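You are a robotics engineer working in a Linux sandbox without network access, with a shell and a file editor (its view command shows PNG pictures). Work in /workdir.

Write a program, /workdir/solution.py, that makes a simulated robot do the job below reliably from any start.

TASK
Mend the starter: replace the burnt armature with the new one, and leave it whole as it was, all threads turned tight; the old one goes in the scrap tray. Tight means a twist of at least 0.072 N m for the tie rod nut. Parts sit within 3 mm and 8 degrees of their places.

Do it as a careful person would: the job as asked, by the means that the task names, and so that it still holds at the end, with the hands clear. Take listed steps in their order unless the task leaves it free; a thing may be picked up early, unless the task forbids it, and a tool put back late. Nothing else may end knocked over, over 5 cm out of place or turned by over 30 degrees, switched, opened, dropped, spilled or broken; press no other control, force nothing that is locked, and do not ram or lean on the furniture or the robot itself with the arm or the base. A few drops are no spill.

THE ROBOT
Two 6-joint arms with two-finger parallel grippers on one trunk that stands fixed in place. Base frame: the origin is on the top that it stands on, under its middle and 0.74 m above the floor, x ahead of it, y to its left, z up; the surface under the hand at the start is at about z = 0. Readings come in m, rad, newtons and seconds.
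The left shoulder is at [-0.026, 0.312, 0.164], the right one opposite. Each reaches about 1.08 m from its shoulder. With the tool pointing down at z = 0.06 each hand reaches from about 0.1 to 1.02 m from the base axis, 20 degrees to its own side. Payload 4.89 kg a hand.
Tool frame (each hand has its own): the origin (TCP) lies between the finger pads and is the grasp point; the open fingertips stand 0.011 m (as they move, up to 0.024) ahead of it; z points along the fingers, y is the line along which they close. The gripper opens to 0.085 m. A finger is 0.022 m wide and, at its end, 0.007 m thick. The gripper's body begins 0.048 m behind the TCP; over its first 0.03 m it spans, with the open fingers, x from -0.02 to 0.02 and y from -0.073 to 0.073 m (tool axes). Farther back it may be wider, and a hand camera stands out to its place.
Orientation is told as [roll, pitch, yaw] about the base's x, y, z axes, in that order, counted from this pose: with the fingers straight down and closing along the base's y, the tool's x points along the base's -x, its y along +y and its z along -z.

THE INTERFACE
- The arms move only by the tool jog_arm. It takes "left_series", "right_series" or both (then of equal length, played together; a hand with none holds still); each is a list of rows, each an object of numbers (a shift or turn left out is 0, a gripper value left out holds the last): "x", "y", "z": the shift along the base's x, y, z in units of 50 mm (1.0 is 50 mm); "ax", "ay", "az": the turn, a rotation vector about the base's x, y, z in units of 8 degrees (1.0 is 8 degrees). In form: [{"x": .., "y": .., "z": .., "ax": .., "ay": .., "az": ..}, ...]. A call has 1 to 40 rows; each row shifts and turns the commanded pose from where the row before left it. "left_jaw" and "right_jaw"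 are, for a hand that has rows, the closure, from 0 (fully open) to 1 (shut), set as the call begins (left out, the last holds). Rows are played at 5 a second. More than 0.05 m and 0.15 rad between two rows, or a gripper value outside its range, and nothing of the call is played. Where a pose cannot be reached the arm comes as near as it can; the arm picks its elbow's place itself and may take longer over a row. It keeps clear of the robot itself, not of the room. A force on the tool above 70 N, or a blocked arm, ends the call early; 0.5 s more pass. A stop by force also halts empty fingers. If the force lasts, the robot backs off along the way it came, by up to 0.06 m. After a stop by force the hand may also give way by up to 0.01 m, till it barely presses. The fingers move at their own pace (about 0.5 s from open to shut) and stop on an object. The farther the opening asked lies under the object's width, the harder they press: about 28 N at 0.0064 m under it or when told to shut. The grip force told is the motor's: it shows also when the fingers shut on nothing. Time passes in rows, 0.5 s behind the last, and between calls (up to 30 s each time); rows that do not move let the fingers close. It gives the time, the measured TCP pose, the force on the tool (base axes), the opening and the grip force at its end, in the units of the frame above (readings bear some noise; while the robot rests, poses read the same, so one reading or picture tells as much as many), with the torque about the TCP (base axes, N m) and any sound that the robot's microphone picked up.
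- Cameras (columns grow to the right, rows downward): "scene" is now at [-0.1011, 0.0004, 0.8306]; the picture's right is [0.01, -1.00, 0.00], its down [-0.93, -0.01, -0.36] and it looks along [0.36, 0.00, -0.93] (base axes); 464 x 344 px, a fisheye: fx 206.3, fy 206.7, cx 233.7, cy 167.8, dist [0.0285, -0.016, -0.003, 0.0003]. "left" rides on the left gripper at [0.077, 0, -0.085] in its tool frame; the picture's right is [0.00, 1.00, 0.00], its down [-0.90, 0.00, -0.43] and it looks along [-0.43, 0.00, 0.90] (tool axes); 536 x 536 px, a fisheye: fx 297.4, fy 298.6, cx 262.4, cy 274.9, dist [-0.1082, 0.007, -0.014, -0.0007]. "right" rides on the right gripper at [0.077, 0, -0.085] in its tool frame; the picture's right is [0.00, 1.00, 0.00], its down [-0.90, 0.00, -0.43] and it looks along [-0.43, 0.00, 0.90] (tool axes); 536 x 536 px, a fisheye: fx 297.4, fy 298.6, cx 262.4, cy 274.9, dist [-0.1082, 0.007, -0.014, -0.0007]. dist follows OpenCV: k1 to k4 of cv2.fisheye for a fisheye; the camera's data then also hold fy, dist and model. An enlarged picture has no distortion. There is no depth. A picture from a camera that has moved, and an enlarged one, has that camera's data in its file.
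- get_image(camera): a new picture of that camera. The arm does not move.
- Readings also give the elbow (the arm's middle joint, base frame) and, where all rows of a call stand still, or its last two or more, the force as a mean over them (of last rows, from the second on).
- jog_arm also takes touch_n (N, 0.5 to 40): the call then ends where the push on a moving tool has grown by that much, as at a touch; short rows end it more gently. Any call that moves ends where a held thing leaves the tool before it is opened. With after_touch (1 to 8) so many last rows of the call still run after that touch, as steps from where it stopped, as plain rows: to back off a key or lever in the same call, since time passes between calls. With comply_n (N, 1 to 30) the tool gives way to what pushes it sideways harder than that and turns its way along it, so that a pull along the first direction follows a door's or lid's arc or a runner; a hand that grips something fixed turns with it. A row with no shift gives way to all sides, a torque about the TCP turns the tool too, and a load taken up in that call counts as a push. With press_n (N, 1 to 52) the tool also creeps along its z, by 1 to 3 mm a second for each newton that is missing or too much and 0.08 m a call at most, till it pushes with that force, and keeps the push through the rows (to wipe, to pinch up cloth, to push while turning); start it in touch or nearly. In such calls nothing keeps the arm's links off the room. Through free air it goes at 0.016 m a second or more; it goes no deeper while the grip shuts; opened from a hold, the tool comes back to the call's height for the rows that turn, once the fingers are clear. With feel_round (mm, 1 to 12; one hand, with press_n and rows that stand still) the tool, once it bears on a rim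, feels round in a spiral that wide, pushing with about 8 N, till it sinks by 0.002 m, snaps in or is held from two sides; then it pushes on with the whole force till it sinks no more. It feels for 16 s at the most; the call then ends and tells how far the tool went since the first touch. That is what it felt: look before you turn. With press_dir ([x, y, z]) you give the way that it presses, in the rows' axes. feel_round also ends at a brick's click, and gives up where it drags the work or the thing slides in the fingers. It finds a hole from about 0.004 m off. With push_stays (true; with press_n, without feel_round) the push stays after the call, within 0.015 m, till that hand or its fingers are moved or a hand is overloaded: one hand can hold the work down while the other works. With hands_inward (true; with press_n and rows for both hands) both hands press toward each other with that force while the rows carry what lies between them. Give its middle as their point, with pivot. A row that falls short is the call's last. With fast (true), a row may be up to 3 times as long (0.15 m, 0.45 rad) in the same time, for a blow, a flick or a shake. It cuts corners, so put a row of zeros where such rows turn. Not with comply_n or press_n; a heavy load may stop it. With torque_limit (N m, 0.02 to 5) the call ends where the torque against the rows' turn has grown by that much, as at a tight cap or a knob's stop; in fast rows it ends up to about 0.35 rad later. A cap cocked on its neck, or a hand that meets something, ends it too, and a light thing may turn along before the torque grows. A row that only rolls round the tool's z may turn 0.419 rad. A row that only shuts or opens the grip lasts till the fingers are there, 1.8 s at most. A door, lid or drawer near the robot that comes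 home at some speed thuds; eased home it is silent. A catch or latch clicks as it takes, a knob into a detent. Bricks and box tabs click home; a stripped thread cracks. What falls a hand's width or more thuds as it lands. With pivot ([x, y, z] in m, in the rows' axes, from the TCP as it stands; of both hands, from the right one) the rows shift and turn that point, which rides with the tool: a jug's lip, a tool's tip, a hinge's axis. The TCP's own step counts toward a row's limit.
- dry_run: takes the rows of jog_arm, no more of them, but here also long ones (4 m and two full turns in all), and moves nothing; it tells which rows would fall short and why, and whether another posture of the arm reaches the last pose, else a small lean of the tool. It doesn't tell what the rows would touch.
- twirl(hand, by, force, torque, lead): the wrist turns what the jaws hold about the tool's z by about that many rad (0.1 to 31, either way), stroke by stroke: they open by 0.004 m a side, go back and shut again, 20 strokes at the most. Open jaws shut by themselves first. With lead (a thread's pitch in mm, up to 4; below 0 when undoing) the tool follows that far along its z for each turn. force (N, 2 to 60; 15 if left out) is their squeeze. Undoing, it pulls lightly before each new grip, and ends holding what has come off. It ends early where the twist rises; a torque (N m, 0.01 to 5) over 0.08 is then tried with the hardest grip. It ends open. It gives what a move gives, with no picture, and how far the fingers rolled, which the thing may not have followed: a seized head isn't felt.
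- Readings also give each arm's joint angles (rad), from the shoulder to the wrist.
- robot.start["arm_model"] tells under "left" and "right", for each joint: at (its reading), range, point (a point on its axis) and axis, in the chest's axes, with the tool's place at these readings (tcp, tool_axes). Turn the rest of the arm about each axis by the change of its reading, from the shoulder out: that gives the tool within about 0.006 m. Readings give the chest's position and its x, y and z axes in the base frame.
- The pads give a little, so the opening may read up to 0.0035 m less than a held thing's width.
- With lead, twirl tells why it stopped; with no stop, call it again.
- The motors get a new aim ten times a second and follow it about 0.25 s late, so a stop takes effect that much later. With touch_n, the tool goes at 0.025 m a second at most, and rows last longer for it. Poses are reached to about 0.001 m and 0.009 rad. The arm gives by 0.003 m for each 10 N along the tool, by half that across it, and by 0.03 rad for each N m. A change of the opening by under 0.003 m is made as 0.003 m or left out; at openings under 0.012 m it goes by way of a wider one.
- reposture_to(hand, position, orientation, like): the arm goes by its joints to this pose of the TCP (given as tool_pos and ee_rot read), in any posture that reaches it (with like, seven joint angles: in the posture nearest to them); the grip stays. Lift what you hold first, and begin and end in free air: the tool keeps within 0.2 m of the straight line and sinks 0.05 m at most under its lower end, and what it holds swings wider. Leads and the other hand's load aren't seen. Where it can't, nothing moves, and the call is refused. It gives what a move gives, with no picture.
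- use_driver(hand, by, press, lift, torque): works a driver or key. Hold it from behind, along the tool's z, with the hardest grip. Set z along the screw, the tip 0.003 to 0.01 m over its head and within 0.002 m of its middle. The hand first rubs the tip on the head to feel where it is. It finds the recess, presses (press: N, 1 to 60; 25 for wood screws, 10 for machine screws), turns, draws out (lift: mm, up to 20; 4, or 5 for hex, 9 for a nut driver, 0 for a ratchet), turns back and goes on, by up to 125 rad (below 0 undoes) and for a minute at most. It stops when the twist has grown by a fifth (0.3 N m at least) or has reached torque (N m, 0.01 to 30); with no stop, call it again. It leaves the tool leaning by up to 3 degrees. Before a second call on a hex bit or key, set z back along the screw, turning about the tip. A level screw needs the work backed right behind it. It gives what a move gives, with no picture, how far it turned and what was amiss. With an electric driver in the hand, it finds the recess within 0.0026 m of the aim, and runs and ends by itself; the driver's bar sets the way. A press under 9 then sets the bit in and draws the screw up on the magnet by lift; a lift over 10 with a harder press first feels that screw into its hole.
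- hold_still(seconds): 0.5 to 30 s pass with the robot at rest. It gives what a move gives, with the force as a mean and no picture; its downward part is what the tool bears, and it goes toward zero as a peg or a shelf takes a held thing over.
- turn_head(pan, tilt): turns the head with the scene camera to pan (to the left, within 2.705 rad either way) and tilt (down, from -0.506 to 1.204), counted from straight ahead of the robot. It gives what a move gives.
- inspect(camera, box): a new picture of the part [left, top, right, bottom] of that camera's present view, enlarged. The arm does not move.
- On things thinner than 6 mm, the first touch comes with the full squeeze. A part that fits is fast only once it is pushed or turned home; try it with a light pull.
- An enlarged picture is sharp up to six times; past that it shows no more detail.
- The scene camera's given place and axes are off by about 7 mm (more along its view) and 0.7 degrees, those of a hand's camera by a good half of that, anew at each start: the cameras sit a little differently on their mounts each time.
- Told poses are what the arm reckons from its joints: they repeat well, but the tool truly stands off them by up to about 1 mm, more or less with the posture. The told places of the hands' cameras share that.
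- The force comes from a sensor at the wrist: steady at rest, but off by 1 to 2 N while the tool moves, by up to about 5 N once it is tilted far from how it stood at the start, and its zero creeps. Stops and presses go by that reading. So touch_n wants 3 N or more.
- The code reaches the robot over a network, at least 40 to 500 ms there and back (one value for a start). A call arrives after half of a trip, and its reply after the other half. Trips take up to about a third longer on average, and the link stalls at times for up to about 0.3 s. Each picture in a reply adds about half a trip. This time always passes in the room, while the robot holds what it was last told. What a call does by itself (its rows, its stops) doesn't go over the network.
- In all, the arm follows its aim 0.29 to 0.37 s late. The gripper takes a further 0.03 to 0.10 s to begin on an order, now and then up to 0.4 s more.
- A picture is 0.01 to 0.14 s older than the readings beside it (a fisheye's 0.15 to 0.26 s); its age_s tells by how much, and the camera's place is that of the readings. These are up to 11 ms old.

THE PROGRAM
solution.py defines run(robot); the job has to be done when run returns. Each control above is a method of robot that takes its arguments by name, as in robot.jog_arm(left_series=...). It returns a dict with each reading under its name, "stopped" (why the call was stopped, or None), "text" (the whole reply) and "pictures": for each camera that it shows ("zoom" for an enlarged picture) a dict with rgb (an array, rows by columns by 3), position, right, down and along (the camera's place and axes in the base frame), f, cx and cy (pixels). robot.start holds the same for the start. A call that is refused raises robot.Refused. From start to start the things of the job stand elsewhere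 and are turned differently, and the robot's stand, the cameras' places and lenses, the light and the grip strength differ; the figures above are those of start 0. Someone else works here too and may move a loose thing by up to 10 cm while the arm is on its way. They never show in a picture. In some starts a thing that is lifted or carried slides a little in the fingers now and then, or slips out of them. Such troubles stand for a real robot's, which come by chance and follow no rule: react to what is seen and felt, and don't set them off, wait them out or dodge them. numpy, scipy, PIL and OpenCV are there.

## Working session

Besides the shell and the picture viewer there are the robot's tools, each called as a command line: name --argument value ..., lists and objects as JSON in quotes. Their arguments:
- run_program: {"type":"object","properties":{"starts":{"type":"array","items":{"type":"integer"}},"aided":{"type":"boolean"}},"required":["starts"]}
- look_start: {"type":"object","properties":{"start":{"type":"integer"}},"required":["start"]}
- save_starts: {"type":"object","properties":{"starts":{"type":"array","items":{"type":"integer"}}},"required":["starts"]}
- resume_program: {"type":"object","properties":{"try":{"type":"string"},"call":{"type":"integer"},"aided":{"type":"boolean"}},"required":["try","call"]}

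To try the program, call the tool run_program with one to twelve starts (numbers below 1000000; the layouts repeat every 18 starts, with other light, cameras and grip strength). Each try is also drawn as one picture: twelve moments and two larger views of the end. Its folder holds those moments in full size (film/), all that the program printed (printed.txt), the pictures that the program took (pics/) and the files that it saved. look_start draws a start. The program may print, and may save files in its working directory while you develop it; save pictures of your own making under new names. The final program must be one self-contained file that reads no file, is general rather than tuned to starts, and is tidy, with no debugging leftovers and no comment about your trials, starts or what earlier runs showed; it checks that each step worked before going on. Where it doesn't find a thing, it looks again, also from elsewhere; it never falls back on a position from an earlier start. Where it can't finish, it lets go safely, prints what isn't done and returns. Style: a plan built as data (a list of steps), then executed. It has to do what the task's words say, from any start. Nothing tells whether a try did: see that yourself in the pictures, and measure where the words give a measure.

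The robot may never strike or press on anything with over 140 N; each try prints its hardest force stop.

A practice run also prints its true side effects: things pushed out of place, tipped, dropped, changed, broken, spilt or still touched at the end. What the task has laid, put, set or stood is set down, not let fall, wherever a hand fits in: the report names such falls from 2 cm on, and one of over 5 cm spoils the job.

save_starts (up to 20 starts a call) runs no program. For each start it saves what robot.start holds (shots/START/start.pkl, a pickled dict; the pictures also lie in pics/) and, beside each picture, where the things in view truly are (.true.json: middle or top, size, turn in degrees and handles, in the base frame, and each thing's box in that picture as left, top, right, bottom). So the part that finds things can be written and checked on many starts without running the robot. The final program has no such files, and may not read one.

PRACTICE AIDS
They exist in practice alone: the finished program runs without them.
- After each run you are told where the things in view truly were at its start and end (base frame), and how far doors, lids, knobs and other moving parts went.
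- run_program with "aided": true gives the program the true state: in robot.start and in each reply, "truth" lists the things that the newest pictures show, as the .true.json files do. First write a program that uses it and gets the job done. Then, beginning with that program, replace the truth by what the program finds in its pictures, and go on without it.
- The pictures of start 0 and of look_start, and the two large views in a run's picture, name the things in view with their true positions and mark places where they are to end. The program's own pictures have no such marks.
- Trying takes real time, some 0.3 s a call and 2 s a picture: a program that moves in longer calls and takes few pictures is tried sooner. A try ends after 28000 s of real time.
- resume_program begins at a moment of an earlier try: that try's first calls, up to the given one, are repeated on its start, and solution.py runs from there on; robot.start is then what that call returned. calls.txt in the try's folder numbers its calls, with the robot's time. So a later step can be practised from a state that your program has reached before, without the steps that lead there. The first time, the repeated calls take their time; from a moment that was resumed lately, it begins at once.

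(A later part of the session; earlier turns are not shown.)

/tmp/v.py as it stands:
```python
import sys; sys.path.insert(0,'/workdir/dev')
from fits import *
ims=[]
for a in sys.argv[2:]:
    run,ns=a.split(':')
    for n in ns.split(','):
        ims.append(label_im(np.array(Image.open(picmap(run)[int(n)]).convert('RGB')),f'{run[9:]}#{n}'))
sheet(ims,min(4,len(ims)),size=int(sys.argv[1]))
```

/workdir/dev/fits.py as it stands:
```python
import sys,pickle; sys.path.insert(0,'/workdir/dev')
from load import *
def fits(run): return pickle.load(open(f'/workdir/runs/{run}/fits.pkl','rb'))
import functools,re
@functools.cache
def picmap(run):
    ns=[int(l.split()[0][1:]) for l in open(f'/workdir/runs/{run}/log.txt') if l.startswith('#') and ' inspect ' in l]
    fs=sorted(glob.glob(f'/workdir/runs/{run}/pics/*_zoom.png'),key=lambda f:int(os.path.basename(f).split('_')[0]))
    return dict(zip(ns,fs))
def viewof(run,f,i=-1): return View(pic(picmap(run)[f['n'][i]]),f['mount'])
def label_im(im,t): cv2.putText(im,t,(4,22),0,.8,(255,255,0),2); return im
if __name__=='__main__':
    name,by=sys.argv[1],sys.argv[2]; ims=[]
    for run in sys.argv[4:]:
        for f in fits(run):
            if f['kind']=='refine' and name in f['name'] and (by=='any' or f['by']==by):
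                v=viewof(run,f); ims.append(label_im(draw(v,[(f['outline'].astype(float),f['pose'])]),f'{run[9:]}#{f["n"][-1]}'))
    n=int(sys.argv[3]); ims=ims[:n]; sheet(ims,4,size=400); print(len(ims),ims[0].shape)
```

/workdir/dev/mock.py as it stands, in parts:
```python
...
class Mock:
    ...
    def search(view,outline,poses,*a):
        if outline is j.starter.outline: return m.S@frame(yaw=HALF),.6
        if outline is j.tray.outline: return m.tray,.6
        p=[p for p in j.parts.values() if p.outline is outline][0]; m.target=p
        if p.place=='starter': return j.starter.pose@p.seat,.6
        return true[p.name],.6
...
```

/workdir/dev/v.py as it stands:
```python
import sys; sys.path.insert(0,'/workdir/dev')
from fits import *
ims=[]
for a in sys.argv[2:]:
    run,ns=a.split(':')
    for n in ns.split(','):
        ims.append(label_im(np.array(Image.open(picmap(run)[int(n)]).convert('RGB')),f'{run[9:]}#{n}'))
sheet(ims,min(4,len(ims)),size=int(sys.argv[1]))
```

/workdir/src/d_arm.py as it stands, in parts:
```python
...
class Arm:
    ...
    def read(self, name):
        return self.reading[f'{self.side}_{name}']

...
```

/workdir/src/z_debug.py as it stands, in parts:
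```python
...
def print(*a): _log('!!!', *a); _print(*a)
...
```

```bash
cd /workdir; cat > dev/tw.py <<'E'
import sys,re
for run in sys.argv[2:]:
    L=open(f'/workdir/runs/{run}/log.txt').read().split('\n'); out=''; n=0; on=False
    for l in L:
        if l.startswith('=== STEP'): on='tighten' in l; out+='\n'+l[9:] if on else ''; n=0
        if not on or not l.startswith('#') or 'Mz' not in l: continue
        mz=float(re.search(r'Mz(\S+)',l)[1]); w=float(re.search(r' w(\S+)',l)[1]); g=float(re.search(r' g([-\d.]+)',l)[1])
        if 'jaws<tighten' in l and '=1.0' in l:
            n+=1
            if n<=int(sys.argv[1]): out+=' SHUT(g%.0f)'%g
        elif n>int(sys.argv[1]): continue
        elif ' tighten jog' in l: out+=' |%d w%.1f:'%(round(100*mz),1e3*w)
        elif 'twist' in l: out+=' %d'%round(100*mz)
        elif 'jaws<tighten' in l: out+='\n   '
    print(run,out.replace('\n   \n','\n'))
E
python3 dev/tw.py 3 017_start3 017_start13 017_start1 017_start2 017_start9 017_start14 017_start17 | cut -c1-330
```

```text
017_start3 
tighten ['first nut'] 2 2 3 2 SHUT(g25) |24 w12.4: 14 18 14 17
tighten ['second nut'] 2 2 2 2 SHUT(g25) |6 w12.0: 1 5 2 3 |10 w12.0: 4 3 5 4 |8 w12.0: 6 6 5 6 |14 w12.0: 7 6 7 5 |14 w12.0: 8 5 7 6 |14 w12.0: 8 9 6 9 |18 w12.4: 8 5 8 7 |18 w12.4: 12 10 9 10 |20 w12.4: 11 8 9 9 |24 w12.4: 14 11 11 16
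    1 2 1 1 SHUT(g25) |22 w12.4: 10 13 10 12 |20 w12.8: 10 8 8 9 |15 w13.2: 9 8 7 7 |14 w13.7: 8 8 7 7 |14 w13.7: 7 6 7 6 |10 w13.7: 3 6 3 3 |6 w13.7: 1 0 -2 0 |1 w13.7: -1 -2 -3 -1 |0 w13.2: -2 -4 -1 -4 |-3 w12.4: -6 -3 -6 -6
    2 2 3 2 SHUT(g25) |19 w12.4: 13 7 9 8 |20 w12.8: 11 12 10 11 |20 w13.2: 12 10 9 9 |14 w13.7: 7 8 7 8 |14 w13.7: 9 7 6 7 |8 w13.7: 5 5 4 4 |5 w13.7: -1 1 0 1 |2 w13.7: -3 -3 -3 -2 |-1 w13.2: -5 -3 -3 -4 |-4 w12.8: -6 -8 -6 -5
    2 3 2 2
017_start13 
tighten ['first nut'] 1 1 1 1 SHUT(g21) |19 w12.4: 12 11 11 13 |18 w13.2: 12 11 12 11 |14 w13.2: 9 9 9 9 |9 w13.6: 7 5 6 6 |9 w13.6: 4 3 4 4 |5 w13.6: 1 0 0 -1 |1 w13.6: -2 -2 -2 -4 |-1 w13.2: -2 -4 -2 -6 |-2 w12.8: -4 -5 -2 -5 |-4 w12.4: -5 -6 -7 -7
    2 2 2 3 SHUT(g21) |14 w12.4: 10 10 10 9 |16 w13.2: 11 11 11 10 |15 w13.6: 9 8 9 8 |9 w13.6: 9 6 8 7 |5 w13.6: 4 4 4 4 |4 w13.6: 2 2 2 1 |3 w13.6: 0 -1 -2 -2 |0 w13.2: -4 -4 -4 -4 |-5 w12.8: -6 -8 -5 -7 |2 w12.0: 1 -3 -2 -3
    1 2 2 2 SHUT(g20) |18 w12.4: 14 13 12 12 |17 w13.2: 10 10 9 10 |14 w13.6: 8 7 7 8 |10 w13.6: 7 5 5 5 |8 w13.6: 4 3 3 4 |0 w13.6: 1 2 1 2 |4 w13.6: 0 0 0 0 |-1 w13.2: -3 -2 -4 -3 |-4 w12.8: -5 -7 -5 -4 |-3 w12.0: -2 -1 -2 -2
    3 2 2 3
tighten ['second nut'] 1 2 1 1 SHUT(g21) |8 w12.0: 5 4 4 5 |16 w12.0: 7 8 9 7 |15 w12.4: 8 8 9 7 |16 w12.4: 8 9 7 8 |20 w12.8: 12 10 10 13 |13 w13.2: 9 10 8 9 |14 w13.6: 8 8 8 8 |10 w13.6: 6 6 5 5 |7 w13.6: 5 3 2 3 |5 w13.6: 1 0 0 0
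    3 4 4 3 SHUT(g21) |17 w12.4: 10 13 12 11 |17 w12.8: 10 7 9 11 |16 w13.2: 8 7 8 7 |11 w13.6: 8 7 7 7 |10 w13.6: 7 7 5 5 |10 w13.6: 5 4 4 4 |1 w13.6: -2 -2 -2 -3 |0 w13.6: -2 -2 0 -3 |-1 w13.2: -3 -2 -3 -4 |-8 w12.4: -7 -8 -7 -8
    2 1 2 1 SHUT(g21) |18 w12.4: 11 8 10 11 |18 w12.8: 11 11 9 11 |13 w13.2: 7 7 8 6 |8 w13.6: 8 8 7 7 |10 w13.6: 6 5 6 6 |3 w13.6: 1 2 1 1 |6 w13.6: 1 1 1 0 |0 w13.6: -1 -1 -1 -1 |-2 w13.2: -5 -4 -2 -2 |-4 w12.8: -4 -4 -5 -7
    2 3 2 3
017_start1 
tighten ['first nut'] 0 0 0 0 SHUT(g37) |34 w12.8: 20 18 13 12
tighten ['second nut'] 0 0 0 0 SHUT(g37) |15 w12.4: 10 8 9 6 |16 w12.4: 9 6 4 2 |18 w12.4: 7 10 5 6 |32 w12.8: 28 25 21 22
   
017_start2 
tighten ['first nut'] -3 -2 -2 -3 SHUT(g31) |27 w12.4: 17 17 18 19
tighten ['second nut'] 0 1 0 0 SHUT(g31) |4 w12.0: 2 3 2 0 |11 w12.0: 3 1 1 5 |11 w12.0: 6 4 4 5 |7 w12.0: 2 1 2 0 |8 w12.0: 3 3 2 3 |11 w12.0: 5 4 2 2 |12 w12.0: 8 6 6 6 |15 w12.0: 8 5 6 4 |25 w12.4: 17 17 16 16
   
017_start9 
tighten ['first nut'] 3 3 3 2 SHUT(g29) |25 w12.4: 23 14 11 16
tighten ['second nut'] 2 1 1 1 SHUT(g29) |16 w12.1: 6 6 5 5 |25 w12.4: 18 17 16 16
   
017_start14 
tighten ['first nut'] -3 -2 -3 -2 SHUT(g21) |14 w12.3: 8 11 10 11
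tighten ['second nut'] 1 1 0 1 SHUT(g21) |6 w11.9: 2 2 2 2 |7 w11.9: 3 4 4 3 |8 w11.9: 5 4 3 3 |6 w11.9: 2 2 1 3 |4 w11.9: 3 -1 4 3 |6 w11.9: -1 2 0 2 |2 w11.9: 0 -1 4 4 |3 w11.9: 5 4 5 2 |9 w11.9: 3 4 4 3 |9 w11.9: 5 5 5 2
    -1 -2 -1 -1 SHUT(g20) |12 w11.9: 3 2 1 2 |13 w11.9: 6 3 6 3 |17 w12.3: 8 4 6 4 |18 w12.3: 12 11 10 11
   
017_start17 
tighten ['first nut'] 1 -1 1 -1 SHUT(g32) |27 w12.5: 17 18 16 15
tighten ['second nut'] 1 0 0 1 SHUT(g32) |6 w12.0: 6 0 6 4 |2 w12.0: 3 -2 3 7 |9 w12.0: 6 2 5 4 |10 w12.0: 4 8 6 5 |8 w12.0: 6 4 4 3 |9 w12.0: 5 4 3 4 |12 w12.0: 7 5 5 5 |3 w12.0: 1 2 1 0 |12 w12.0: 7 6 6 1 |7 w12.0: 3 3 6 5
    0 -1 -2 0 SHUT(g32) |11 w12.0: 3 4 4 4 |11 w12.0: 6 3 5 4 |8 w12.0: 4 4 6 2 |15 w12.0: 9 8 6 8 |20 w12.5: 10 9 8 9 |22 w12.5: 11 9 10 14 |26 w12.7: 22 20 21 20
   
```

```bash
cd /workdir; grep -n -A26 "def tighten" src_v16/*.py | cut -d- -f3- | cut -c1-150; grep -n -A8 "def twist" src_v16/*.py | cut -d- -f3-; python3 dev/tw.py 2 016_start10 016_start18 016_start22 016_start23 | cut -c1-260; grep -h "twirl" runs/017_start{3,14,17}/log.txt | grep "by=31" | sed 's/.*lead=1.0//' | cut -c1-330
```

```text
src_v16/g_plan.py:72:    def tighten(self, nut):
        """Turn a nut on with the hardest grip until the wrist feels that it is tight."""
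        arm = self.arm
        for _ in range(4):
            self.sight(nut)
            self.straddle(nut)
            slack, twist = arm.twist(), 0.0
            arm.jaws(0)
            start = arm.pose
            for turn in np.arange(0.1, 1.05, 0.1):
                if twist >= TIGHT or not self.gripping(nut):
                    break
                arm.go(start @ frame(yaw=-turn))
                twist = arm.twist() - slack
            arm.jaws(nut.opening)
            if twist >= TIGHT:
                return
        raise Trouble(f'the {nut.name} does not get tight')

    def withdraw(self):
        """Take the hand clear."""
        self.use(None)

    def recover(self):
        """Get the hand up out of the work, and note a part that has left the jaws."""
        arm, part = self.arm, self.held
        arm.do('hold_still', seconds=1)
src_v16/d_arm.py:135:    def twist(self):
        """The mean torque on the wrist about the vertical."""
        readings = []
        for _ in range(4):
            self.do('hold_still', seconds=0.5)
            readings.append(self.read('moment')[2])
        return np.mean(readings)

    def picture(self, points, margin=0.012):
016_start10 
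tighten ['first nut'] 4 3 2 3 SHUT(g21) |19 w12.5: 15 13 13 12 |16 w13.2: 14 14 10 13 |13 w13.7: 10 9 7 7 |9 w13.7: 6 6 4 5 |6 w13.7: 4 3 5 1 |4 w13.7: -1 0 -1 -2 |2 w13.7: -2 -2 -4 -2 |-2 w13.2: -6 -7 -7 -6 |-3 w12.7: -8 -8 -6 -7 |-1 w12.5: -6 -4 -5 -6
    2 2 2 2 SHUT(g21) |16 w12.7: 14 12 13 12 |16 w13.2: 12 10 12 12 |13 w13.7: 10 8 9 7 |10 w13.7: 5 4 5 5 |6 w13.7: 5 3 3 2 |-1 w13.7: 0 -1 0 0 |1 w13.7: -4 -3 -2 -3 |-2 w13.2: -4 -6 -5 -4 |-8 w12.5: -5 -9 -5 -8 |7 w12.0: 4 3 4 3
    3 2 2 2
tighten ['second nut'] 1 1 0 1 SHUT(g21) |3 w12.0: 5 5 7 6 |12 w12.0: 5 5 4 3 |9 w12.0: 7 8 6 8 |10 w12.0: 7 5 4 5 |9 w12.0: 6 7 5 4 |12 w12.0: 9 8 7 8 |15 w12.5: 10 10 6 7 |19 w12.5: 9 12 10 10 |14 w12.5: 15 20 17 16
   
016_start18 
tighten ['first nut'] 0 0 -1 -1 SHUT(g40) |17 w11.8: 18 13 13 18
tighten ['second nut'] 0 -1 0 0 SHUT(g40) |35 w12.6: 26 25 24 24
   
016_start22 
tighten ['first nut'] 0 0 1 0 SHUT(g32) |28 w12.7: 16 14 14 10
tighten ['second nut'] -1 -1 -1 -1 SHUT(g32) |1 w11.9: -2 0 -2 -2 |4 w11.9: -1 0 1 3 |7 w11.9: 1 -2 0 1 |8 w11.9: 3 3 1 1 |9 w11.9: 0 -1 -1 2 |4 w11.9: 2 0 2 2 |13 w11.9: 4 3 1 2 |14 w11.9: 6 6 6 5 |19 w11.9: 9 7 5 4 |29 w12.4: 26 22 22 21
   
016_start23 
tighten ['first nut'] -7 -6 -7 -6 SHUT(g42) |31 w12.4: 20 20 14 19
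tighten ['second nut'] -7 -8 -7 -7 SHUT(g42) |7 w12.1: 1 -4 -5 -4 |15 w12.1: 13 4 5 7
   
 [305.1 -195.6 156.9 y150.1 l0.6] F[-0.6, -0.1, -0.2] Mz0.0 w0.0191 g0.1 TEXT fingers rolled: 18.85 | strokes: 7
 [304.9 -195.3 153.9 y149.9 l0.3] F[-0.7, -0.1, -0.1] Mz0.01 w0.0191 g0.0 TEXT fingers rolled: 18.85 | strokes: 7
 [304.9 -195.2 153.7 y-32.3 l0.1] F[-0.9, 0.0, -0.2] Mz0.01 w0.0191 g0.1 STOP the twist at the wrist rose to the torque asked for TEXT fingers rolled: 0.89 | strokes: 2
 [304.8 -273.5 157.0 y149.3 l0.3] F[0.1, 0.1, 0.1] Mz0.01 w0.0191 g0.0 TEXT fingers rolled: 18.85 | strokes: 7
 [304.9 -273.7 153.9 y-133.3 l0.3] F[-0.1, 0.0, -0.1] Mz0.01 w0.0195 g0.1 STOP it turns too hard, or the strokes slip, at about 0.07 N m TEXT fingers rolled: 17.069 | strokes: 8
 [355.0 -195.5 156.8 y159.8 l0.5] F[0.4, -0.4, -0.2] Mz-0.01 w0.0192 g0.1 TEXT fingers rolled: 18.675 | strokes: 7
 [354.7 -195.2 152.8 y159.4 l0.5] F[0.0, -0.1, 0.2] Mz0.02 w0.022 g0.1 TEXT fingers rolled: 18.151 | strokes: 7
 [355.0 -195.1 154.4 y-101.2 l0.2] F[-0.3, -0.2, 0.2] Mz-0.02 w0.0196 g0.1 STOP the twist at the wrist rose to the torque asked for TEXT fingers rolled: 1.833 | strokes: 3
 [354.2 -273.1 156.8 y150.5 l0.3] F[0.1, 0.2, 0.5] Mz-0.01 w0.0192 g0.0 TEXT fingers rolled: 18.85 | strokes: 7
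 [354.5 -273.5 153.6 y-93.1 l0.5] F[-0.5, 0.2, 0.1] Mz-0.02 w0.0196 g0.0 STOP it turns too hard, or the strokes slip, at about 0.07 N m TEXT fingers rolled: 16.633 | strokes: 8
 [254.4 -195.5 157.8 y149.6 l0.5] F[-0.3, 0.3, 0.7] Mz0.0 w0.0192 g0.1 TEXT fingers rolled: 17.802 | strokes: 7
 [254.7 -195.6 154.4 y149.7 l0.8] F[-0.5, 0.4, 0.7] Mz0.01 w0.0192 g0.1 TEXT fingers rolled: 17.802 | strokes: 7
 [254.6 -195.6 153.5 y-58.9 l0.3] F[0.6, 0.0, 0.5] Mz0.0 w0.0192 g0.0 STOP the twist at the wrist rose to the torque asked for TEXT fingers rolled: 3.508 | strokes: 4
 [254.3 -273.7 156.9 y141.0 l0.7] F[-0.1, 0.5, 0.9] Mz-0.01 w0.0192 g0.0 TEXT fingers rolled: 17.977 | strokes: 7
 [254.0 -274.1 155.2 y-140.9 l0.6] F[-0.2, 0.7, 0.7] Mz0.0 w0.0196 g0.1 STOP it turns too hard, or the strokes slip, at about 0.08 N m TEXT fingers rolled: 17.087 | strokes: 8
```

```bash
cd /workdir; cat dev/ctx.sh; bash dev/ctx.sh 017_start6 "first nut has left" 6 42 190 | grep -v "hold_still\|line_up"
```

```text
# usage: ctx.sh run pattern before after [width]
grep -v "line_up\|inspect\|hold_still" /workdir/runs/$1/log.txt | grep -E -B$3 -A$4 "$2" | sed -e 's/cpu 0\.[0-9]//; s/the force on the tool changed by/dF/; s/stopped in row/row/; s/ (\(left\|right\) hand)//; s/; the commanded pose.*one//; s/jog_arm series=/n/; s/armature/arm/g; s/brush plate/ring/g; s/\[0\./[./g; s/-0\.\([0-9][0-9]\)/-.\1/g; s/ Mz[-0-9.]*//; s/<set_aside//; s/ouch_n//' | cut -c1-${5:-170}
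#402 t986 travel<straddle<take n3 [408.5 -140.6 61.6 y-138.1 l0.3] F[-1.2, 0.4, 0.3] w0.0224 g0.1
#403 t990 straddle<take<fit n12,=5 [409.2 -140.9 26.5 y-138.1 l0.3] F[-0.1, 0.2, 1.0] w0.0224 g0.1
#406 t994 jaws<grasp<take<fit n3,ft_jaw=1.0 [409.4 -140.9 26.6 y-138.1 l0.3] F[-0.5, 0.9, 0.4] w0.0121 g42.7
   TRUE tie rod nut [.408, -.142] y102.0 l1 z0.0
#407 t997 grasp<take<fit n40,=5.0 [409.0 -140.4 86.8 y-138.1 l0.3] F[.0, 0.4, -0.2] w0.0 g34.2 STOP row 16: the held thing left the tool
   TRUE tie rod nut [.408, -.142] y102.0 l0 z0.0
!!! run_down: the first nut has left the jaws
#409 t1001 jaws<recover n3,ft_jaw=0.882 [409.1 -140.5 86.8 y-138.1 l0.3] F[.0, 0.3, -0.3] w0.0099 g0.0
#410 t1004 recover n10 [408.8 -140.3 180.8 y-138.1 l0.3] F[-0.1, 0.1, -0.2] w0.0099 g0.1
#412 t1008 travel<look<hunt n13 [464.9 -197.7 270.6 y-44.9 l0.1] F[-0.3, 0.9, -0.6] w0.0099 g0.1
   search first nut r70 [394.7 -183.7 0.0 y-118.1 l0.0] score 0.82 
   search first nut r1 [394.7 -183.7 -3.0 y-118.1 l0.0] score 0.81 
   search first nut r70 [438.3 -104.7 8.0 y85.9 l90.0] score 0.58 cpu 1.8
   search first nut r1 [438.3 -104.7 8.0 y85.9 l90.0] score 0.56 
   search first nut r70 [395.7 -182.7 12.0 y-128.1 l180.0] score 0.76 
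   search first nut r1 [395.0 -183.4 9.0 y-128.1 l180.0] score 0.82 
#416 t1014 travel<look<examine n3 [465.1 -221.4 185.6 y-28.3 l0.2] F[.0, 0.7, 0.4] w0.0099 g0.1
   search first nut r8 [394.7 -182.7 -0.0 y-118.1 l0.0] score 0.59 
   search first nut r1 [394.7 -182.7 -3.0 y-118.1 l0.0] score 0.49 
   search first nut r8 [398.0 -170.9 8.0 y-102.2 l90.0] score 0.47 
   search first nut r1 [398.0 -170.9 5.0 y-102.2 l90.0] score 0.47 
   search first nut r8 [394.7 -183.7 12.0 y-128.1 l180.0] score 0.50 
   search first nut r1 [394.7 -183.7 15.0 y-128.1 l180.0] score 0.45 
   search first nut r8 [394.7 -182.7 7.0 y-118.1 l0.0] score 0.56 
   search first nut r1 [394.7 -182.7 4.0 y-118.1 l0.0] score 0.47 
   search first nut r8 [394.5 -170.7 15.0 y-87.8 l90.0] score 0.48 
   search first nut r1 [394.5 -170.7 18.0 y-87.8 l90.0] score 0.38 
   search first nut r8 [394.7 -183.7 19.0 y-88.1 l180.0] score 0.52 
   search first nut r1 [394.7 -183.7 16.0 y-88.1 l180.0] score 0.45 
   refine first nut [394.7 -182.8 -3.0 y-118.1 l0.0]  
#420 t1018 travel<look<hunt n3 [465.5 -196.8 269.9 y-44.7 l0.2] F[.3, 0.0, -0.2] w0.0099 g0.0
   search first nut r70 [407.7 -141.7 0.0 y-158.1 l0.0] score 0.65 
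   search first nut r1 [407.7 -141.7 0.0 y-158.1 l0.0] score 0.65 
   search first nut r70 [409.7 -71.7 8.0 y-0.0 l90.0] score 0.57 cpu 1.7
   search first nut r1 [409.7 -71.7 8.0 y-0.0 l90.0] score 0.64 
   search first nut r70 [408.7 -141.7 12.0 y-168.1 l180.0] score 0.72 
   search first nut r1 [408.0 -141.7 9.0 y-168.1 l180.0] score 0.72 
   search first nut r70 [465.7 -100.7 0.0 y-118.1 l0.0] score 0.24 
   search first nut r70 [483.7 -91.1 8.0 y-173.8 l90.0] score 0.52 cpu 1.0
   search first nut r1 [483.0 -90.4 11.0 y-173.8 l90.0] score 0.55 
   search first nut r70 [466.7 -99.7 12.0 y-148.1 l180.0] score 0.18 
   search first nut r70 [442.2 -71.1 0.0 y-108.1 l0.0] score 0.55 
   search first nut r1 [442.2 -71.1 -3.0 y-108.1 l0.0] score 0.57 
   search first nut r70 [409.2 -53.1 8.0 y-0.0 l90.0] score 0.66 cpu 1.9
   search first nut r1 [409.2 -53.8 11.0 y-0.0 l90.0] score 0.59 
   search first nut r70 [442.2 -72.1 12.0 y-108.1 l180.0] score 0.71 
   search first nut r1 [442.2 -71.4 9.0 y-108.1 l180.0] score 0.74 
   search first nut r70 [421.2 -36.1 0.0 y-148.1 l0.0] score 0.27 
   search first nut r70 [410.2 -65.5 8.0 y-173.8 l90.0] score 0.57 cpu 2.2
```

```bash
cd /workdir; bash dev/ctx.sh 017_start6 "first nut has left" 0 400 190 | grep -v "search" | sed -n 8,50p; python3 dev/v.py 400 017_start6:414,418,422 2>&1 | tail -1; grep "inspect" runs/017_start6/log.txt | awk '{n=substr($1,2)+0} n>405 && n<450 {printf "%s %s; ", $1,$3}'
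```

```text
#424 t1044 travel<look<examine n4 [518.6 -96.5 186.6 y-18.1 l0.1] F[.0, -0.1, 0.2] w0.0099 g0.0
   refine first nut [439.9 -76.2 -3.0 y-88.1 l0.0]  
#428 t1049 travel<look<examine n10 [354.1 -313.7 186.0 y-90.3 l0.1] F[-0.7, 0.4, -0.3] w0.0099 g0.1
   refine starter [354.7 -234.7 0.0 y89.7 l0.0]  
#432 t1054 travel<look<examine n7 [498.6 -130.5 186.4 y-43.0 l0.2] F[-0.5, -0.3, 0.5] w0.0099 g0.0
   refine first nut [439.7 -74.8 -3.0 y-73.7 l0.0]  
#436 t1058 travel<sight<take n4,ft_jaw=0.741 [439.7 -75.1 180.9 y-13.4 l0.4] F[.2, 0.3, 0.6] w0.022 g0.0
#437 t1060 travel<sight<take n4 [439.9 -74.1 58.3 y-14.0 l0.3] F[.4, 0.7, 1.0] w0.022 g0.1
   refine first nut [441.9 -75.7 10.7 y-88.3 l0.0]  
#443 t1067 straddle<take<fit n12,=5 [441.6 -76.2 54.3 y-28.2 l0.4] F[-0.6, 0.3, 1.1] w0.022 g0.1 STOP row 9: dF as much as was asked; the commanded pose now lies on the row's line, as far al
!!! run_down: the fingers met something on their way to the first nut
#445 t1070 jaws<recover n3,ft_jaw=0.624 [441.6 -76.2 54.2 y-28.2 l0.4] F[-0.3, 0.6, 0.3] w0.0319 g0.1
#446 t1074 recover n13 [441.7 -76.2 181.4 y-28.2 l0.3] F[.0, 0.2, -0.4] w0.0319 g0.1
#448 t1076 travel<look<examine n3 [500.2 -130.3 185.7 y-43.3 l0.2] F[-0.7, 1.0, 0.0] w0.0319 g0.2
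   refine first nut [439.6 -75.1 10.7 y-73.9 l0.0]  
#452 t1080 travel<look<examine n7 [354.8 -315.0 186.0 y-90.4 l0.3] F[.2, -0.2, -0.2] w0.0319 g0.2
   refine starter [354.9 -233.8 0.0 y89.7 l0.0]  
#456 t1085 travel<look<examine n9 [509.8 -113.5 186.2 y-29.0 l0.2] F[-0.7, -0.3, 0.2] w0.0319 g0.0
   refine first nut [439.7 -75.1 10.7 y-73.8 l0.0]  
#460 t1089 travel<sight<take n7,ft_jaw=0.741 [439.5 -74.9 180.5 y-73.8 l0.2] F[.1, 0.1, 0.1] w0.022 g0.0
#461 t1091 travel<sight<take n3 [439.9 -75.3 73.0 y-73.7 l0.1] F[-0.3, 0.2, 0.8] w0.022 g0.1
   refine first nut [439.2 -74.1 19.1 y-88.1 l0.0]  
#468 t1100 straddle<take<fit n12,=5 [439.6 -74.1 54.2 y-88.2 l0.1] F[-0.3, -0.2, 0.4] w0.022 g0.0 STOP row 11: dF as much as was asked; the commanded pose now lies on the row's line, as far 
!!! run_down: the fingers met something on their way to the first nut
#470 t1103 jaws<recover n3,ft_jaw=0.624 [439.7 -74.1 54.2 y-88.2 l0.1] F[-0.2, -0.3, -0.4] w0.0319 g0.2
#471 t1107 recover n13 [439.4 -73.9 181.7 y-88.2 l0.0] F[-0.1, 0.2, -0.3] w0.0319 g0.1
#473 t1110 travel<look<examine n7 [497.8 -128.5 186.0 y-43.0 l0.3] F[-0.5, 0.6, -0.1] w0.0319 g0.1
   refine first nut [440.8 -75.3 19.1 y-95.1 l0.0]  
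#477 t1114 travel<look<examine n7 [354.5 -314.4 185.5 y-90.3 l0.0] F[-0.5, 0.5, 0.1] w0.0319 g0.1
   refine starter [354.8 -234.6 0.0 y89.7 l0.0]  
#481 t1118 travel<look<examine n6 [491.9 -135.9 185.6 y-50.2 l0.3] F[-0.1, 0.9, -0.4] w0.0319 g0.1
   refine first nut [439.8 -75.3 19.1 y-88.0 l0.0]  
#485 t1124 travel<sight<take n12,ft_jaw=0.741 [440.3 -75.2 180.8 y31.9 l0.3] F[.0, -0.2, -0.5] w0.022 g0.1
#486 t1125 travel<sight<take n3 [439.6 -75.1 80.6 y31.8 l0.1] F[-0.2, 0.1, -0.3] w0.022 g0.1
   refine first nut [438.6 -76.6 18.7 y-80.8 l0.0]  
#493 t1134 straddle<take<fit n12,=5 [438.1 -76.5 54.3 y39.4 l0.1] F[.1, 0.6, 0.8] w0.022 g0.2 STOP row 11: dF as much as was asked; the commanded pose now lies on the row's line, as far alon
!!! run_down: the fingers met something on their way to the first nut
#495 t1137 jaws<recover n3,ft_jaw=0.624 [438.8 -75.9 54.1 y39.4 l0.1] F[-0.3, 0.4, 0.0] w0.0319 g0.0
#496 t1140 recover n13 [438.9 -76.1 181.7 y39.4 l0.1] F[.0, 0.3, -0.2] w0.0319 g0.0
#498 t1144 travel<look<examine n11 [503.6 -123.3 185.8 y-35.8 l0.4] F[-0.4, 0.7, -0.3] w0.0319 g0.0
   refine first nut [439.7 -75.9 18.7 y-87.9 l0.0]  
#502 t1148 travel<look<examine n8 [353.5 -314.7 185.9 y-90.3 l0.3] F[-0.3, 0.2, 0.2] w0.0319 g0.1
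   refine starter [354.9 -234.7 0.0 y89.7 l0.0]  
#414 picture<look<hunt<find; #418 picture<look<examine<find; #422 picture<look<hunt<find; #426 picture<look<examine<find; #430 picture<look<examine<find; #434 picture<look<examine<find; #439 picture<sight<take<fit; 
```

```bash
cd /workdir; python3 dev/v.py 400 017_start6:414,418,422,426,434,439
```

```text
(no output)
```

View /tmp/m.png

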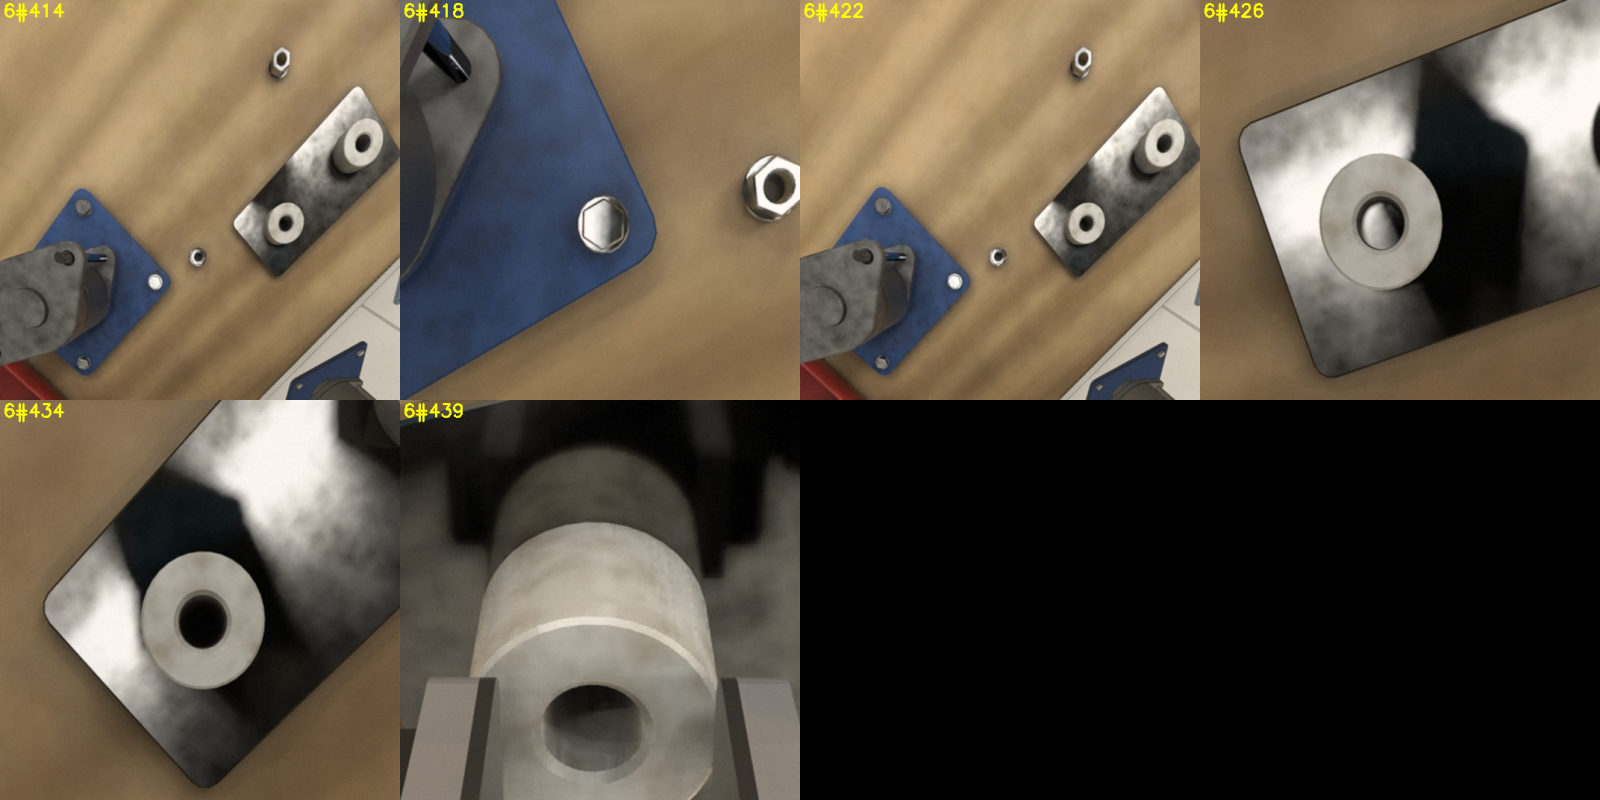

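```bash
cd /workdir; bash dev/ctx.sh 017_start9 "STEP scrap" 0 135 175 | grep -v "search\|DRY" | sed -n 12,70p
```

```text
#253 t747 grasp<take<scrap n36,=10.4 [304.7 -284.6 268.0 y-90.4 l0.3] F[.9, -1.2, -4.3] w0.022 g28.6
   TRUE burnt arm [.305, -.285] y-90.0 l0 z0.157
#255 t753 travel<look<examine n24 [285.8 -383.7 272.7 y85.5 l0.0] F[.3, -0.6, -4.3] w0.022 g28.1
   TRUE burnt arm [.286, -.384] y86.0 l0 z0.162
   refine scrap tray [278.8 -460.7 0.0 y85.6 l0.0]  
#259 t761 travel<lay_in_tray<scrap n21 [281.7 -429.9 268.7 y-6.1 l18.1] F[-0.2, -0.9, -4.4] w0.022 g28.2 TEXT left hand out of reach, approached as far as the arm can: row 13 
!!! scrap: the left arm did not get through: out of reach
#261 t764 recover n1 [280.2 -424.8 268.9 y-6.1 l18.1] F[.3, -1.2, -4.2] w0.022 g28.7
#264 t767 travel<look<bare_site n8 [346.5 -206.9 272.7 y-54.1 l0.2] F[.2, -0.7, -4.2] w0.022 g28.9
#267 t770 travel<descend<put_down n3 [299.7 -141.2 267.9 y-54.5 l0.5] F[.0, -0.9, -4.1] w0.022 g28.6
   TRUE burnt arm [.3, -.141] y-54.0 l0 z0.157
   refine held burnt arm [299.4 -141.2 250.1 y-54.5 l0.5] slip [-0.1 -0.2 0.6 y-0.0 l0.1] 
   TRUE burnt arm [.301, -.142] y-54.0 l0 z0.156
   TRUE burnt arm [.3, -.142] y-54.0 l0 z0.157
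#272 t783 descend<put_down n35,=9.4 [300.3 -141.5 130.7 y-54.5 l0.4] F[.5, -0.9, -4.3] w0.022 g28.2
   TRUE burnt arm [.3, -.142] y-54.0 l0 z0.02
#273 t789 lower<put_down n35,=9.4 [300.4 -142.0 111.3 y-54.5 l0.4] F[.6, -0.5, -1.9] w0.022 g28.3 STOP row 26: dF as much as was asked; the commanded pose now lies on the row'
   TRUE burnt arm [.3, -.142] y-54.0 l0 z0.0
#274 t790 jaws<release<put_down n3,ft_jaw=0.576 [299.7 -141.3 111.0 y-54.5 l0.4] F[.3, -0.2, 0.8] w0.0364 g0.1
#275 t793 release<put_down n7 [299.9 -141.5 180.9 y-54.5 l0.4] F[.7, -0.3, 0.4] w0.0364 g0.0
#277 t797 travel<look<examine n13 [340.2 -408.5 186.1 y40.6 l0.2] F[.0, -0.5, 0.4] w0.0364 g0.0
   refine scrap tray [276.3 -462.8 0.0 y85.6 l0.0]  
#281 t803 travel<look<examine n13 [346.9 -207.6 186.2 y-54.3 l0.2] F[.4, -0.7, 0.3] w0.0364 g0.1
   refine burnt arm [300.4 -141.5 0.0 y-54.2 l0.0]  
#285 t807 travel<sight<take n3,ft_jaw=0.529 [300.4 -141.6 180.9 y-54.3 l0.3] F[.2, -0.6, 0.5] w0.0403 g0.0
#286 t808 travel<sight<take n1 [299.8 -141.3 145.9 y-54.3 l0.2] F[.4, -0.5, 1.2] w0.0403 g0.1
   refine burnt arm [300.2 -140.9 1.3 y-54.3 l0.0]  
#294 t818 straddle<take<scrap n12,=5 [299.6 -141.0 110.6 y-54.3 l0.2] F[.0, -0.6, 0.6] w0.0403 g0.0
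#300 t826 jaws<grasp<take<scrap n3,ft_jaw=0.84 [299.4 -140.8 110.8 y-54.3 l0.2] F[-0.2, -0.5, 1.0] w0.022 g23.2
   TRUE burnt arm [.3, -.141] y-54.0 l0 z0.0
#301 t835 grasp<take<scrap n40,=10.4 [299.9 -140.4 267.0 y-54.3 l0.2] F[.1, -0.9, -4.9] w0.022 g23.3
   TRUE burnt arm [.301, -.141] y-54.0 l0 z0.156
#303 t840 travel<look<examine n19 [283.1 -383.7 272.0 y85.4 l0.3] F[.1, -0.3, -4.2] w0.022 g23.0
   TRUE burnt arm [.283, -.383] y85.0 l1 z0.161
   TRUE burnt arm [.283, -.383] y85.0 l1 z0.162
   refine scrap tray [278.8 -460.8 0.0 y85.6 l0.0]  
#307 t847 travel<lay_in_tray<scrap n21 [279.9 -425.6 269.4 y-3.9 l18.0] F[.1, -0.5, -4.2] w0.022 g23.3 TEXT left hand out of reach, approached as far as the arm can: row 13 (r
!!! scrap: the left arm did not get through: out of reach
#309 t850 recover n1 [279.7 -425.5 269.5 y-3.9 l18.0] F[.0, -0.7, -4.4] w0.022 g22.9
#312 t853 travel<look<bare_site n8 [346.5 -207.2 273.6 y-54.2 l0.3] F[.1, -1.2, -4.2] w0.022 g23.2
#315 t856 travel<descend<put_down n3 [300.2 -141.6 267.0 y-54.1 l0.3] F[.7, -0.8, -4.3] w0.022 g23.0
   TRUE burnt arm [.301, -.142] y-54.0 l1 z0.156
   refine held burnt arm [300.2 -140.8 250.7 y-54.1 l0.3] slip [-0.7 0.6 2.1 y-0.0 l0.0] 
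#319 t868 descend<put_down n35,=9.4 [299.9 -142.1 131.4 y-54.6 l0.3] F[-0.1, -0.6, -4.2] w0.022 g29.1
   TRUE burnt arm [.3, -.142] y-55.0 l1 z0.018
#320 t873 lower<put_down n35,=9.4 [299.6 -142.0 113.4 y-54.6 l0.2] F[.1, -1.0, -1.8] w0.022 g28.1 STOP row 24: dF as much as was asked; the commanded pose now lies on the row'
   TRUE burnt arm [.3, -.142] y-55.0 l1 z0.0
#321 t875 jaws<release<put_down n3,ft_jaw=0.576 [299.6 -142.0 113.4 y-54.6 l0.3] F[-0.2, -0.7, 0.7] w0.0364 g0.1
   TRUE burnt arm [.3, -.141] y-55.0 l0 z0.0
#322 t877 release<put_down n7 [299.9 -142.1 181.1 y-54.6 l0.2] F[.0, -0.9, 0.4] w0.0364 g0.0
#324 t881 travel<look<examine n13 [339.0 -408.1 187.1 y41.0 l0.3] F[.0, -0.7, 0.7] w0.0364 g0.0
   refine scrap tray [280.2 -463.2 0.0 y85.5 l0.0]  
#328 t887 travel<look<examine n13 [345.3 -208.0 185.3 y-54.8 l0.3] F[.1, -1.0, 0.5] w0.0364 g0.0
   refine burnt arm [299.8 -140.7 -0.0 y-54.6 l0.0]  
#332 t891 travel<sight<take n3,ft_jaw=0.529 [300.2 -140.6 181.0 y-54.7 l0.4] F[.2, -1.3, 0.4] w0.0403 g0.0
#333 t892 travel<sight<take n1 [299.6 -140.6 145.4 y-54.7 l0.2] F[-0.1, -0.3, 0.7] w0.0403 g0.1
   refine burnt arm [299.4 -140.3 1.8 y-54.7 l0.0]  
#337 t898 straddle<take<scrap n12,=5 [299.3 -140.7 110.9 y-54.7 l0.2] F[.0, -0.8, 0.8] w0.0403 g0.1
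#339 t901 jaws<grasp<take<scrap n3,ft_jaw=0.84 [299.3 -140.8 111.0 y-54.7 l0.2] F[-0.1, -0.3, 3.3] w0.022 g23.3
```

```bash
cd /workdir; grep "^#259 " runs/017_start9/log.txt | cut -c150-500; bash dev/ctx.sh 017_start9 "STEP scrap" 0 500 150 | grep -v "search\|DRY\|travel<sight\|travel<look\|release\|refine held" | awk '/no room to reach/{p=1} /STEP fit/{exit} p' | head -70; grep -c DRY runs/017_start9/log.txt; grep DRY runs/017_start9/log.txt | cut -c1-120 | sed 's/row [0-9]*//' | sort | uniq -c | sort -rn | head -5
```

```text
each, approached as far as the arm can: row 13 (row 13: the arm would meet the robot's body; short by 0.003 m and 0.035 rad)
!!! scrap: the left arm has no room to reach into the tray
#401 t1018 recover n1 [286.1 -382.6 237.5 y85.7 l0.2] F[.0, -0.1, -3.9] w0.0396 g28.2
#416 t1033 travel<descend<put_down n19 [165.1 -83.4 233.6 y161.3 l29.7] F[-0.3, -0.4, -3.9] w0.0396 g28.4
   TRUE burnt arm [.155, -.08] y53.0 l94 z0.186
   HOLD [-47.4 0.0 8.7 y-0.0 l119.7] -> [-42.7 0.2 6.9 y0.0 l123.2]
   TRUE burnt arm [.159, -.083] y68.0 l91 z0.19
#420 t1045 descend<put_down n40,=9.4 [169.6 -86.4 73.4 y160.9 l33.3] F[-0.2, -0.2, -3.4] w0.0396 g29.0
   TRUE burnt arm [.159, -.082] y68.0 l91 z0.03
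#421 t1047 descend<put_down n4,=9.4 [169.3 -86.6 57.2 y160.9 l33.3] F[-0.1, -0.3, -3.5] w0.0396 g28.7
   TRUE burnt arm [.159, -.083] y68.0 l91 z0.014
#422 t1052 lower<put_down n34,=9.4 [169.8 -86.8 39.0 y160.9 l33.6] F[.4, -0.4, -1.3] w0.0396 g28.4 STOP row 23: dF as much as was asked; the commanded
   TRUE burnt arm [.159, -.083] y71.0 l90 z-.004
   TRUE burnt arm [.159, -.082] y71.0 l90 z-.004
#425 t1060 use n3 [169.7 -86.4 276.6 y160.9 l33.4] F[.2, -0.1, 1.3] w0.0544 g0.0
#426 t1066 use n28 [349.0 149.2 399.5 y-0.1 l0.4] F[-0.7, -0.4, 1.1] w0.0544 g0.1
#427 t1069 use n8 [329.4 -329.7 649.8 y-0.1 l0.4] F[-0.6, 0.4, -1.6] w0.0851 g0.1
#440 t1081 travel<calibrate<use n13,ht_jaw=0.0 [298.3 -288.1 190.5 y-90.5 l0.2] F[-0.5, 0.3, -1.2] w0.0851 g0.1
   refine starter [301.8 -279.3 1.7 y89.6 l0.8]  
#443 t1085 travel<calibrate<use n2,ht_jaw=0.0 [297.6 -368.2 190.0 y-90.4 l0.4] F[-0.3, 0.3, -1.5] w0.0851 g0.1
   refine starter [302.2 -278.8 4.1 y89.6 l1.2]  
#446 t1090 travel<calibrate<use n13,ht_jaw=0.0 [378.3 -289.4 190.1 y-0.3 l0.2] F[-0.7, -0.3, -1.6] w0.0851 g0.0
   refine starter [299.2 -287.9 3.9 y89.5 l0.8]  
#449 t1096 travel<calibrate<use n13,ht_jaw=0.0 [299.2 -206.6 189.5 y89.9 l0.3] F[-0.2, -0.1, -1.2] w0.0851 g0.2
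   refine starter [307.9 -290.4 3.5 y89.5 l0.9]  
#452 t1100 travel<calibrate<use n3,ht_jaw=0.0 [298.0 -288.0 190.6 y89.4 l0.2] F[-0.7, 0.5, -1.2] w0.0851 g0.0
   refine starter [308.1 -289.5 2.2 y89.6 l0.4]  
   refine starter [305.0 -284.8 0.0 y89.8 l0.0]  [  1.4  -0.3   3.7 -16.3   6.7  -1.1]
   refine scrap tray [277.3 -462.0 0.0 y85.9 l0.0]  
   refine burnt arm [211.0 -99.6 20.0 y161.2 l90.0]  
   refine burnt arm [212.4 -100.2 18.9 y161.0 l90.0]  
#471 t1125 straddle<take<scrap n12,=5 [170.2 -85.0 36.2 y-18.9 l30.0] F[-0.3, -0.2, -0.9] w0.058 g0.1
#474 t1130 jaws<grasp<take<scrap n3,ht_jaw=0.628 [170.0 -86.3 36.1 y-18.9 l29.9] F[-0.7, -0.2, -0.7] w0.0396 g28.1
#475 t1138 grasp<take<scrap n40,=10.4 [169.5 -85.8 191.7 y-18.9 l29.8] F[-0.4, -0.7, -5.8] w0.0396 g29.2
   TRUE burnt arm [.159, -.082] y71.0 l90 z0.151
#476 t1141 grasp<take<scrap n10,=10.4 [169.8 -85.9 230.5 y-18.9 l29.8] F[-0.4, -0.4, -5.9] w0.0396 g27.9
   TRUE burnt arm [.159, -.082] y71.0 l90 z0.19
   TRUE burnt arm [.159, -.083] y71.0 l90 z0.193
   TRUE burnt arm [.337, -.411] y63.0 l120 z0.17
   refine scrap tray [279.2 -462.2 0.0 y85.8 l0.0]  
!!! scrap: the right arm has no room to reach into the tray
   TRUE burnt arm [.337, -.411] y63.0 l120 z0.171
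#483 t1152 recover n1 [337.6 -409.7 237.9 y40.7 l0.3] F[-0.4, 0.1, -6.4] w0.0396 g28.6
   TRUE burnt arm [.229, 0.011] y83.0 l110 z0.177
   TRUE burnt arm [.23, 0.011] y83.0 l110 z0.177
#489 t1160 travel<descend<put_down n7 [165.5 -80.3 233.3 y6.6 l29.8] F[.3, -0.1, -6.1] w0.0396 g28.5
   TRUE burnt arm [.154, -.082] y78.0 l94 z0.186
   HOLD [46.7 0.0 8.3 y-0.0 l119.9] -> [47.2 -0.3 7.1 y-0.0 l123.7]
   TRUE burnt arm [.154, -.082] y97.0 l90 z0.191
   TRUE burnt arm [.153, -.083] y97.0 l90 z0.19
   TRUE burnt arm [.154, -.082] y97.0 l90 z0.19
#495 t1175 descend<put_down n40,=9.4 [166.7 -80.3 77.2 y6.5 l33.8] F[-0.3, -0.5, -5.4] w0.0396 g28.7
   TRUE burnt arm [.154, -.082] y96.0 l90 z0.034
#496 t1177 descend<put_down n4,=9.4 [166.7 -80.2 61.6 y6.5 l33.8] F[.0, -0.3, -5.5] w0.0396 g28.2
   TRUE burnt arm [.154, -.082] y97.0 l90 z0.019
#497 t1183 lower<put_down n36,=9.4 [167.0 -80.1 38.8 y6.5 l33.8] F[.5, 0.1, -3.9] w0.0396 g28.5 STOP row 27: dF as much as was asked; the commanded po
   TRUE burnt arm [.154, -.082] y97.0 l90 z-.004
   TRUE burnt arm [.154, -.081] y97.0 l90 z-.004
#500 t1190 use n3 [166.7 -80.5 276.5 y6.5 l33.8] F[.1, -0.5, -0.8] w0.0544 g0.1
#501 t1194 use n12 [329.8 -329.7 650.1 y0.1 l0.2] F[-0.7, -0.2, -1.5] w0.0544 g0.1
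#502 t1196 use n8 [129.8 -121.0 689.7 y51.3 l0.5] F[-0.2, -0.4, -1.4] w0.0544 g0.0
   refine scrap tray [280.2 -462.9 0.0 y85.6 l0.0]  
   refine burnt arm [207.7 -75.2 20.0 y6.6 l90.0]  
   refine burnt arm [205.5 -75.7 23.3 y6.6 l90.0]  
#519 t1223 straddle<take<scrap n12,=5 [151.9 -82.5 38.8 y6.6 l0.1] F[.6, -0.3, 1.5] w0.0583 g0.1
#522 t1227 jaws<grasp<take<scrap n3,ft_jaw=0.628 [151.6 -82.0 38.7 y6.6 l0.1] F[1.4, -0.1, 1.8] w0.0396 g22.4
#523 t1236 grasp<take<scrap n40,=10.4 [151.3 -81.4 197.9 y6.6 l0.1] F[.8, 0.1, -4.2] w0.0396 g22.8
   TRUE burnt arm [.154, -.081] y97.0 l90 z0.155
#524 t1238 grasp<take<scrap n9,=10.4 [151.7 -81.5 234.1 y6.6 l0.2] F[1.0, -0.3, -4.2] w0.0396 g23.2
   TRUE burnt arm [.154, -.081] y97.0 l90 z0.191
   TRUE burnt arm [.286, -.381] y159.0 l93 z0.189
9
      3    DRY bare_site left hand would fall short: , 8, 9, 10, 11, 12, 13, 14, 15, 16, 17, 18, 19 (row 7: the arm would m
      1    DRY bare_site left hand would fall short: , 8, 15, 16 (row 7: the arm would meet the robot's body; short by 0.01
      1    DRY bare_site left hand would fall short: , 8, 14, 15 (row 7: the arm would meet the robot's body; short by 0.01
      1    DRY bare_site left hand would fall short: , 18, 19, 20 (row 17: the arm would meet the robot's body; short by 0
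      1    DRY bare_site left hand would fall short: , 17, 18, 19, 20, 21 (row 16: the arm would meet the robot's body; sh
```

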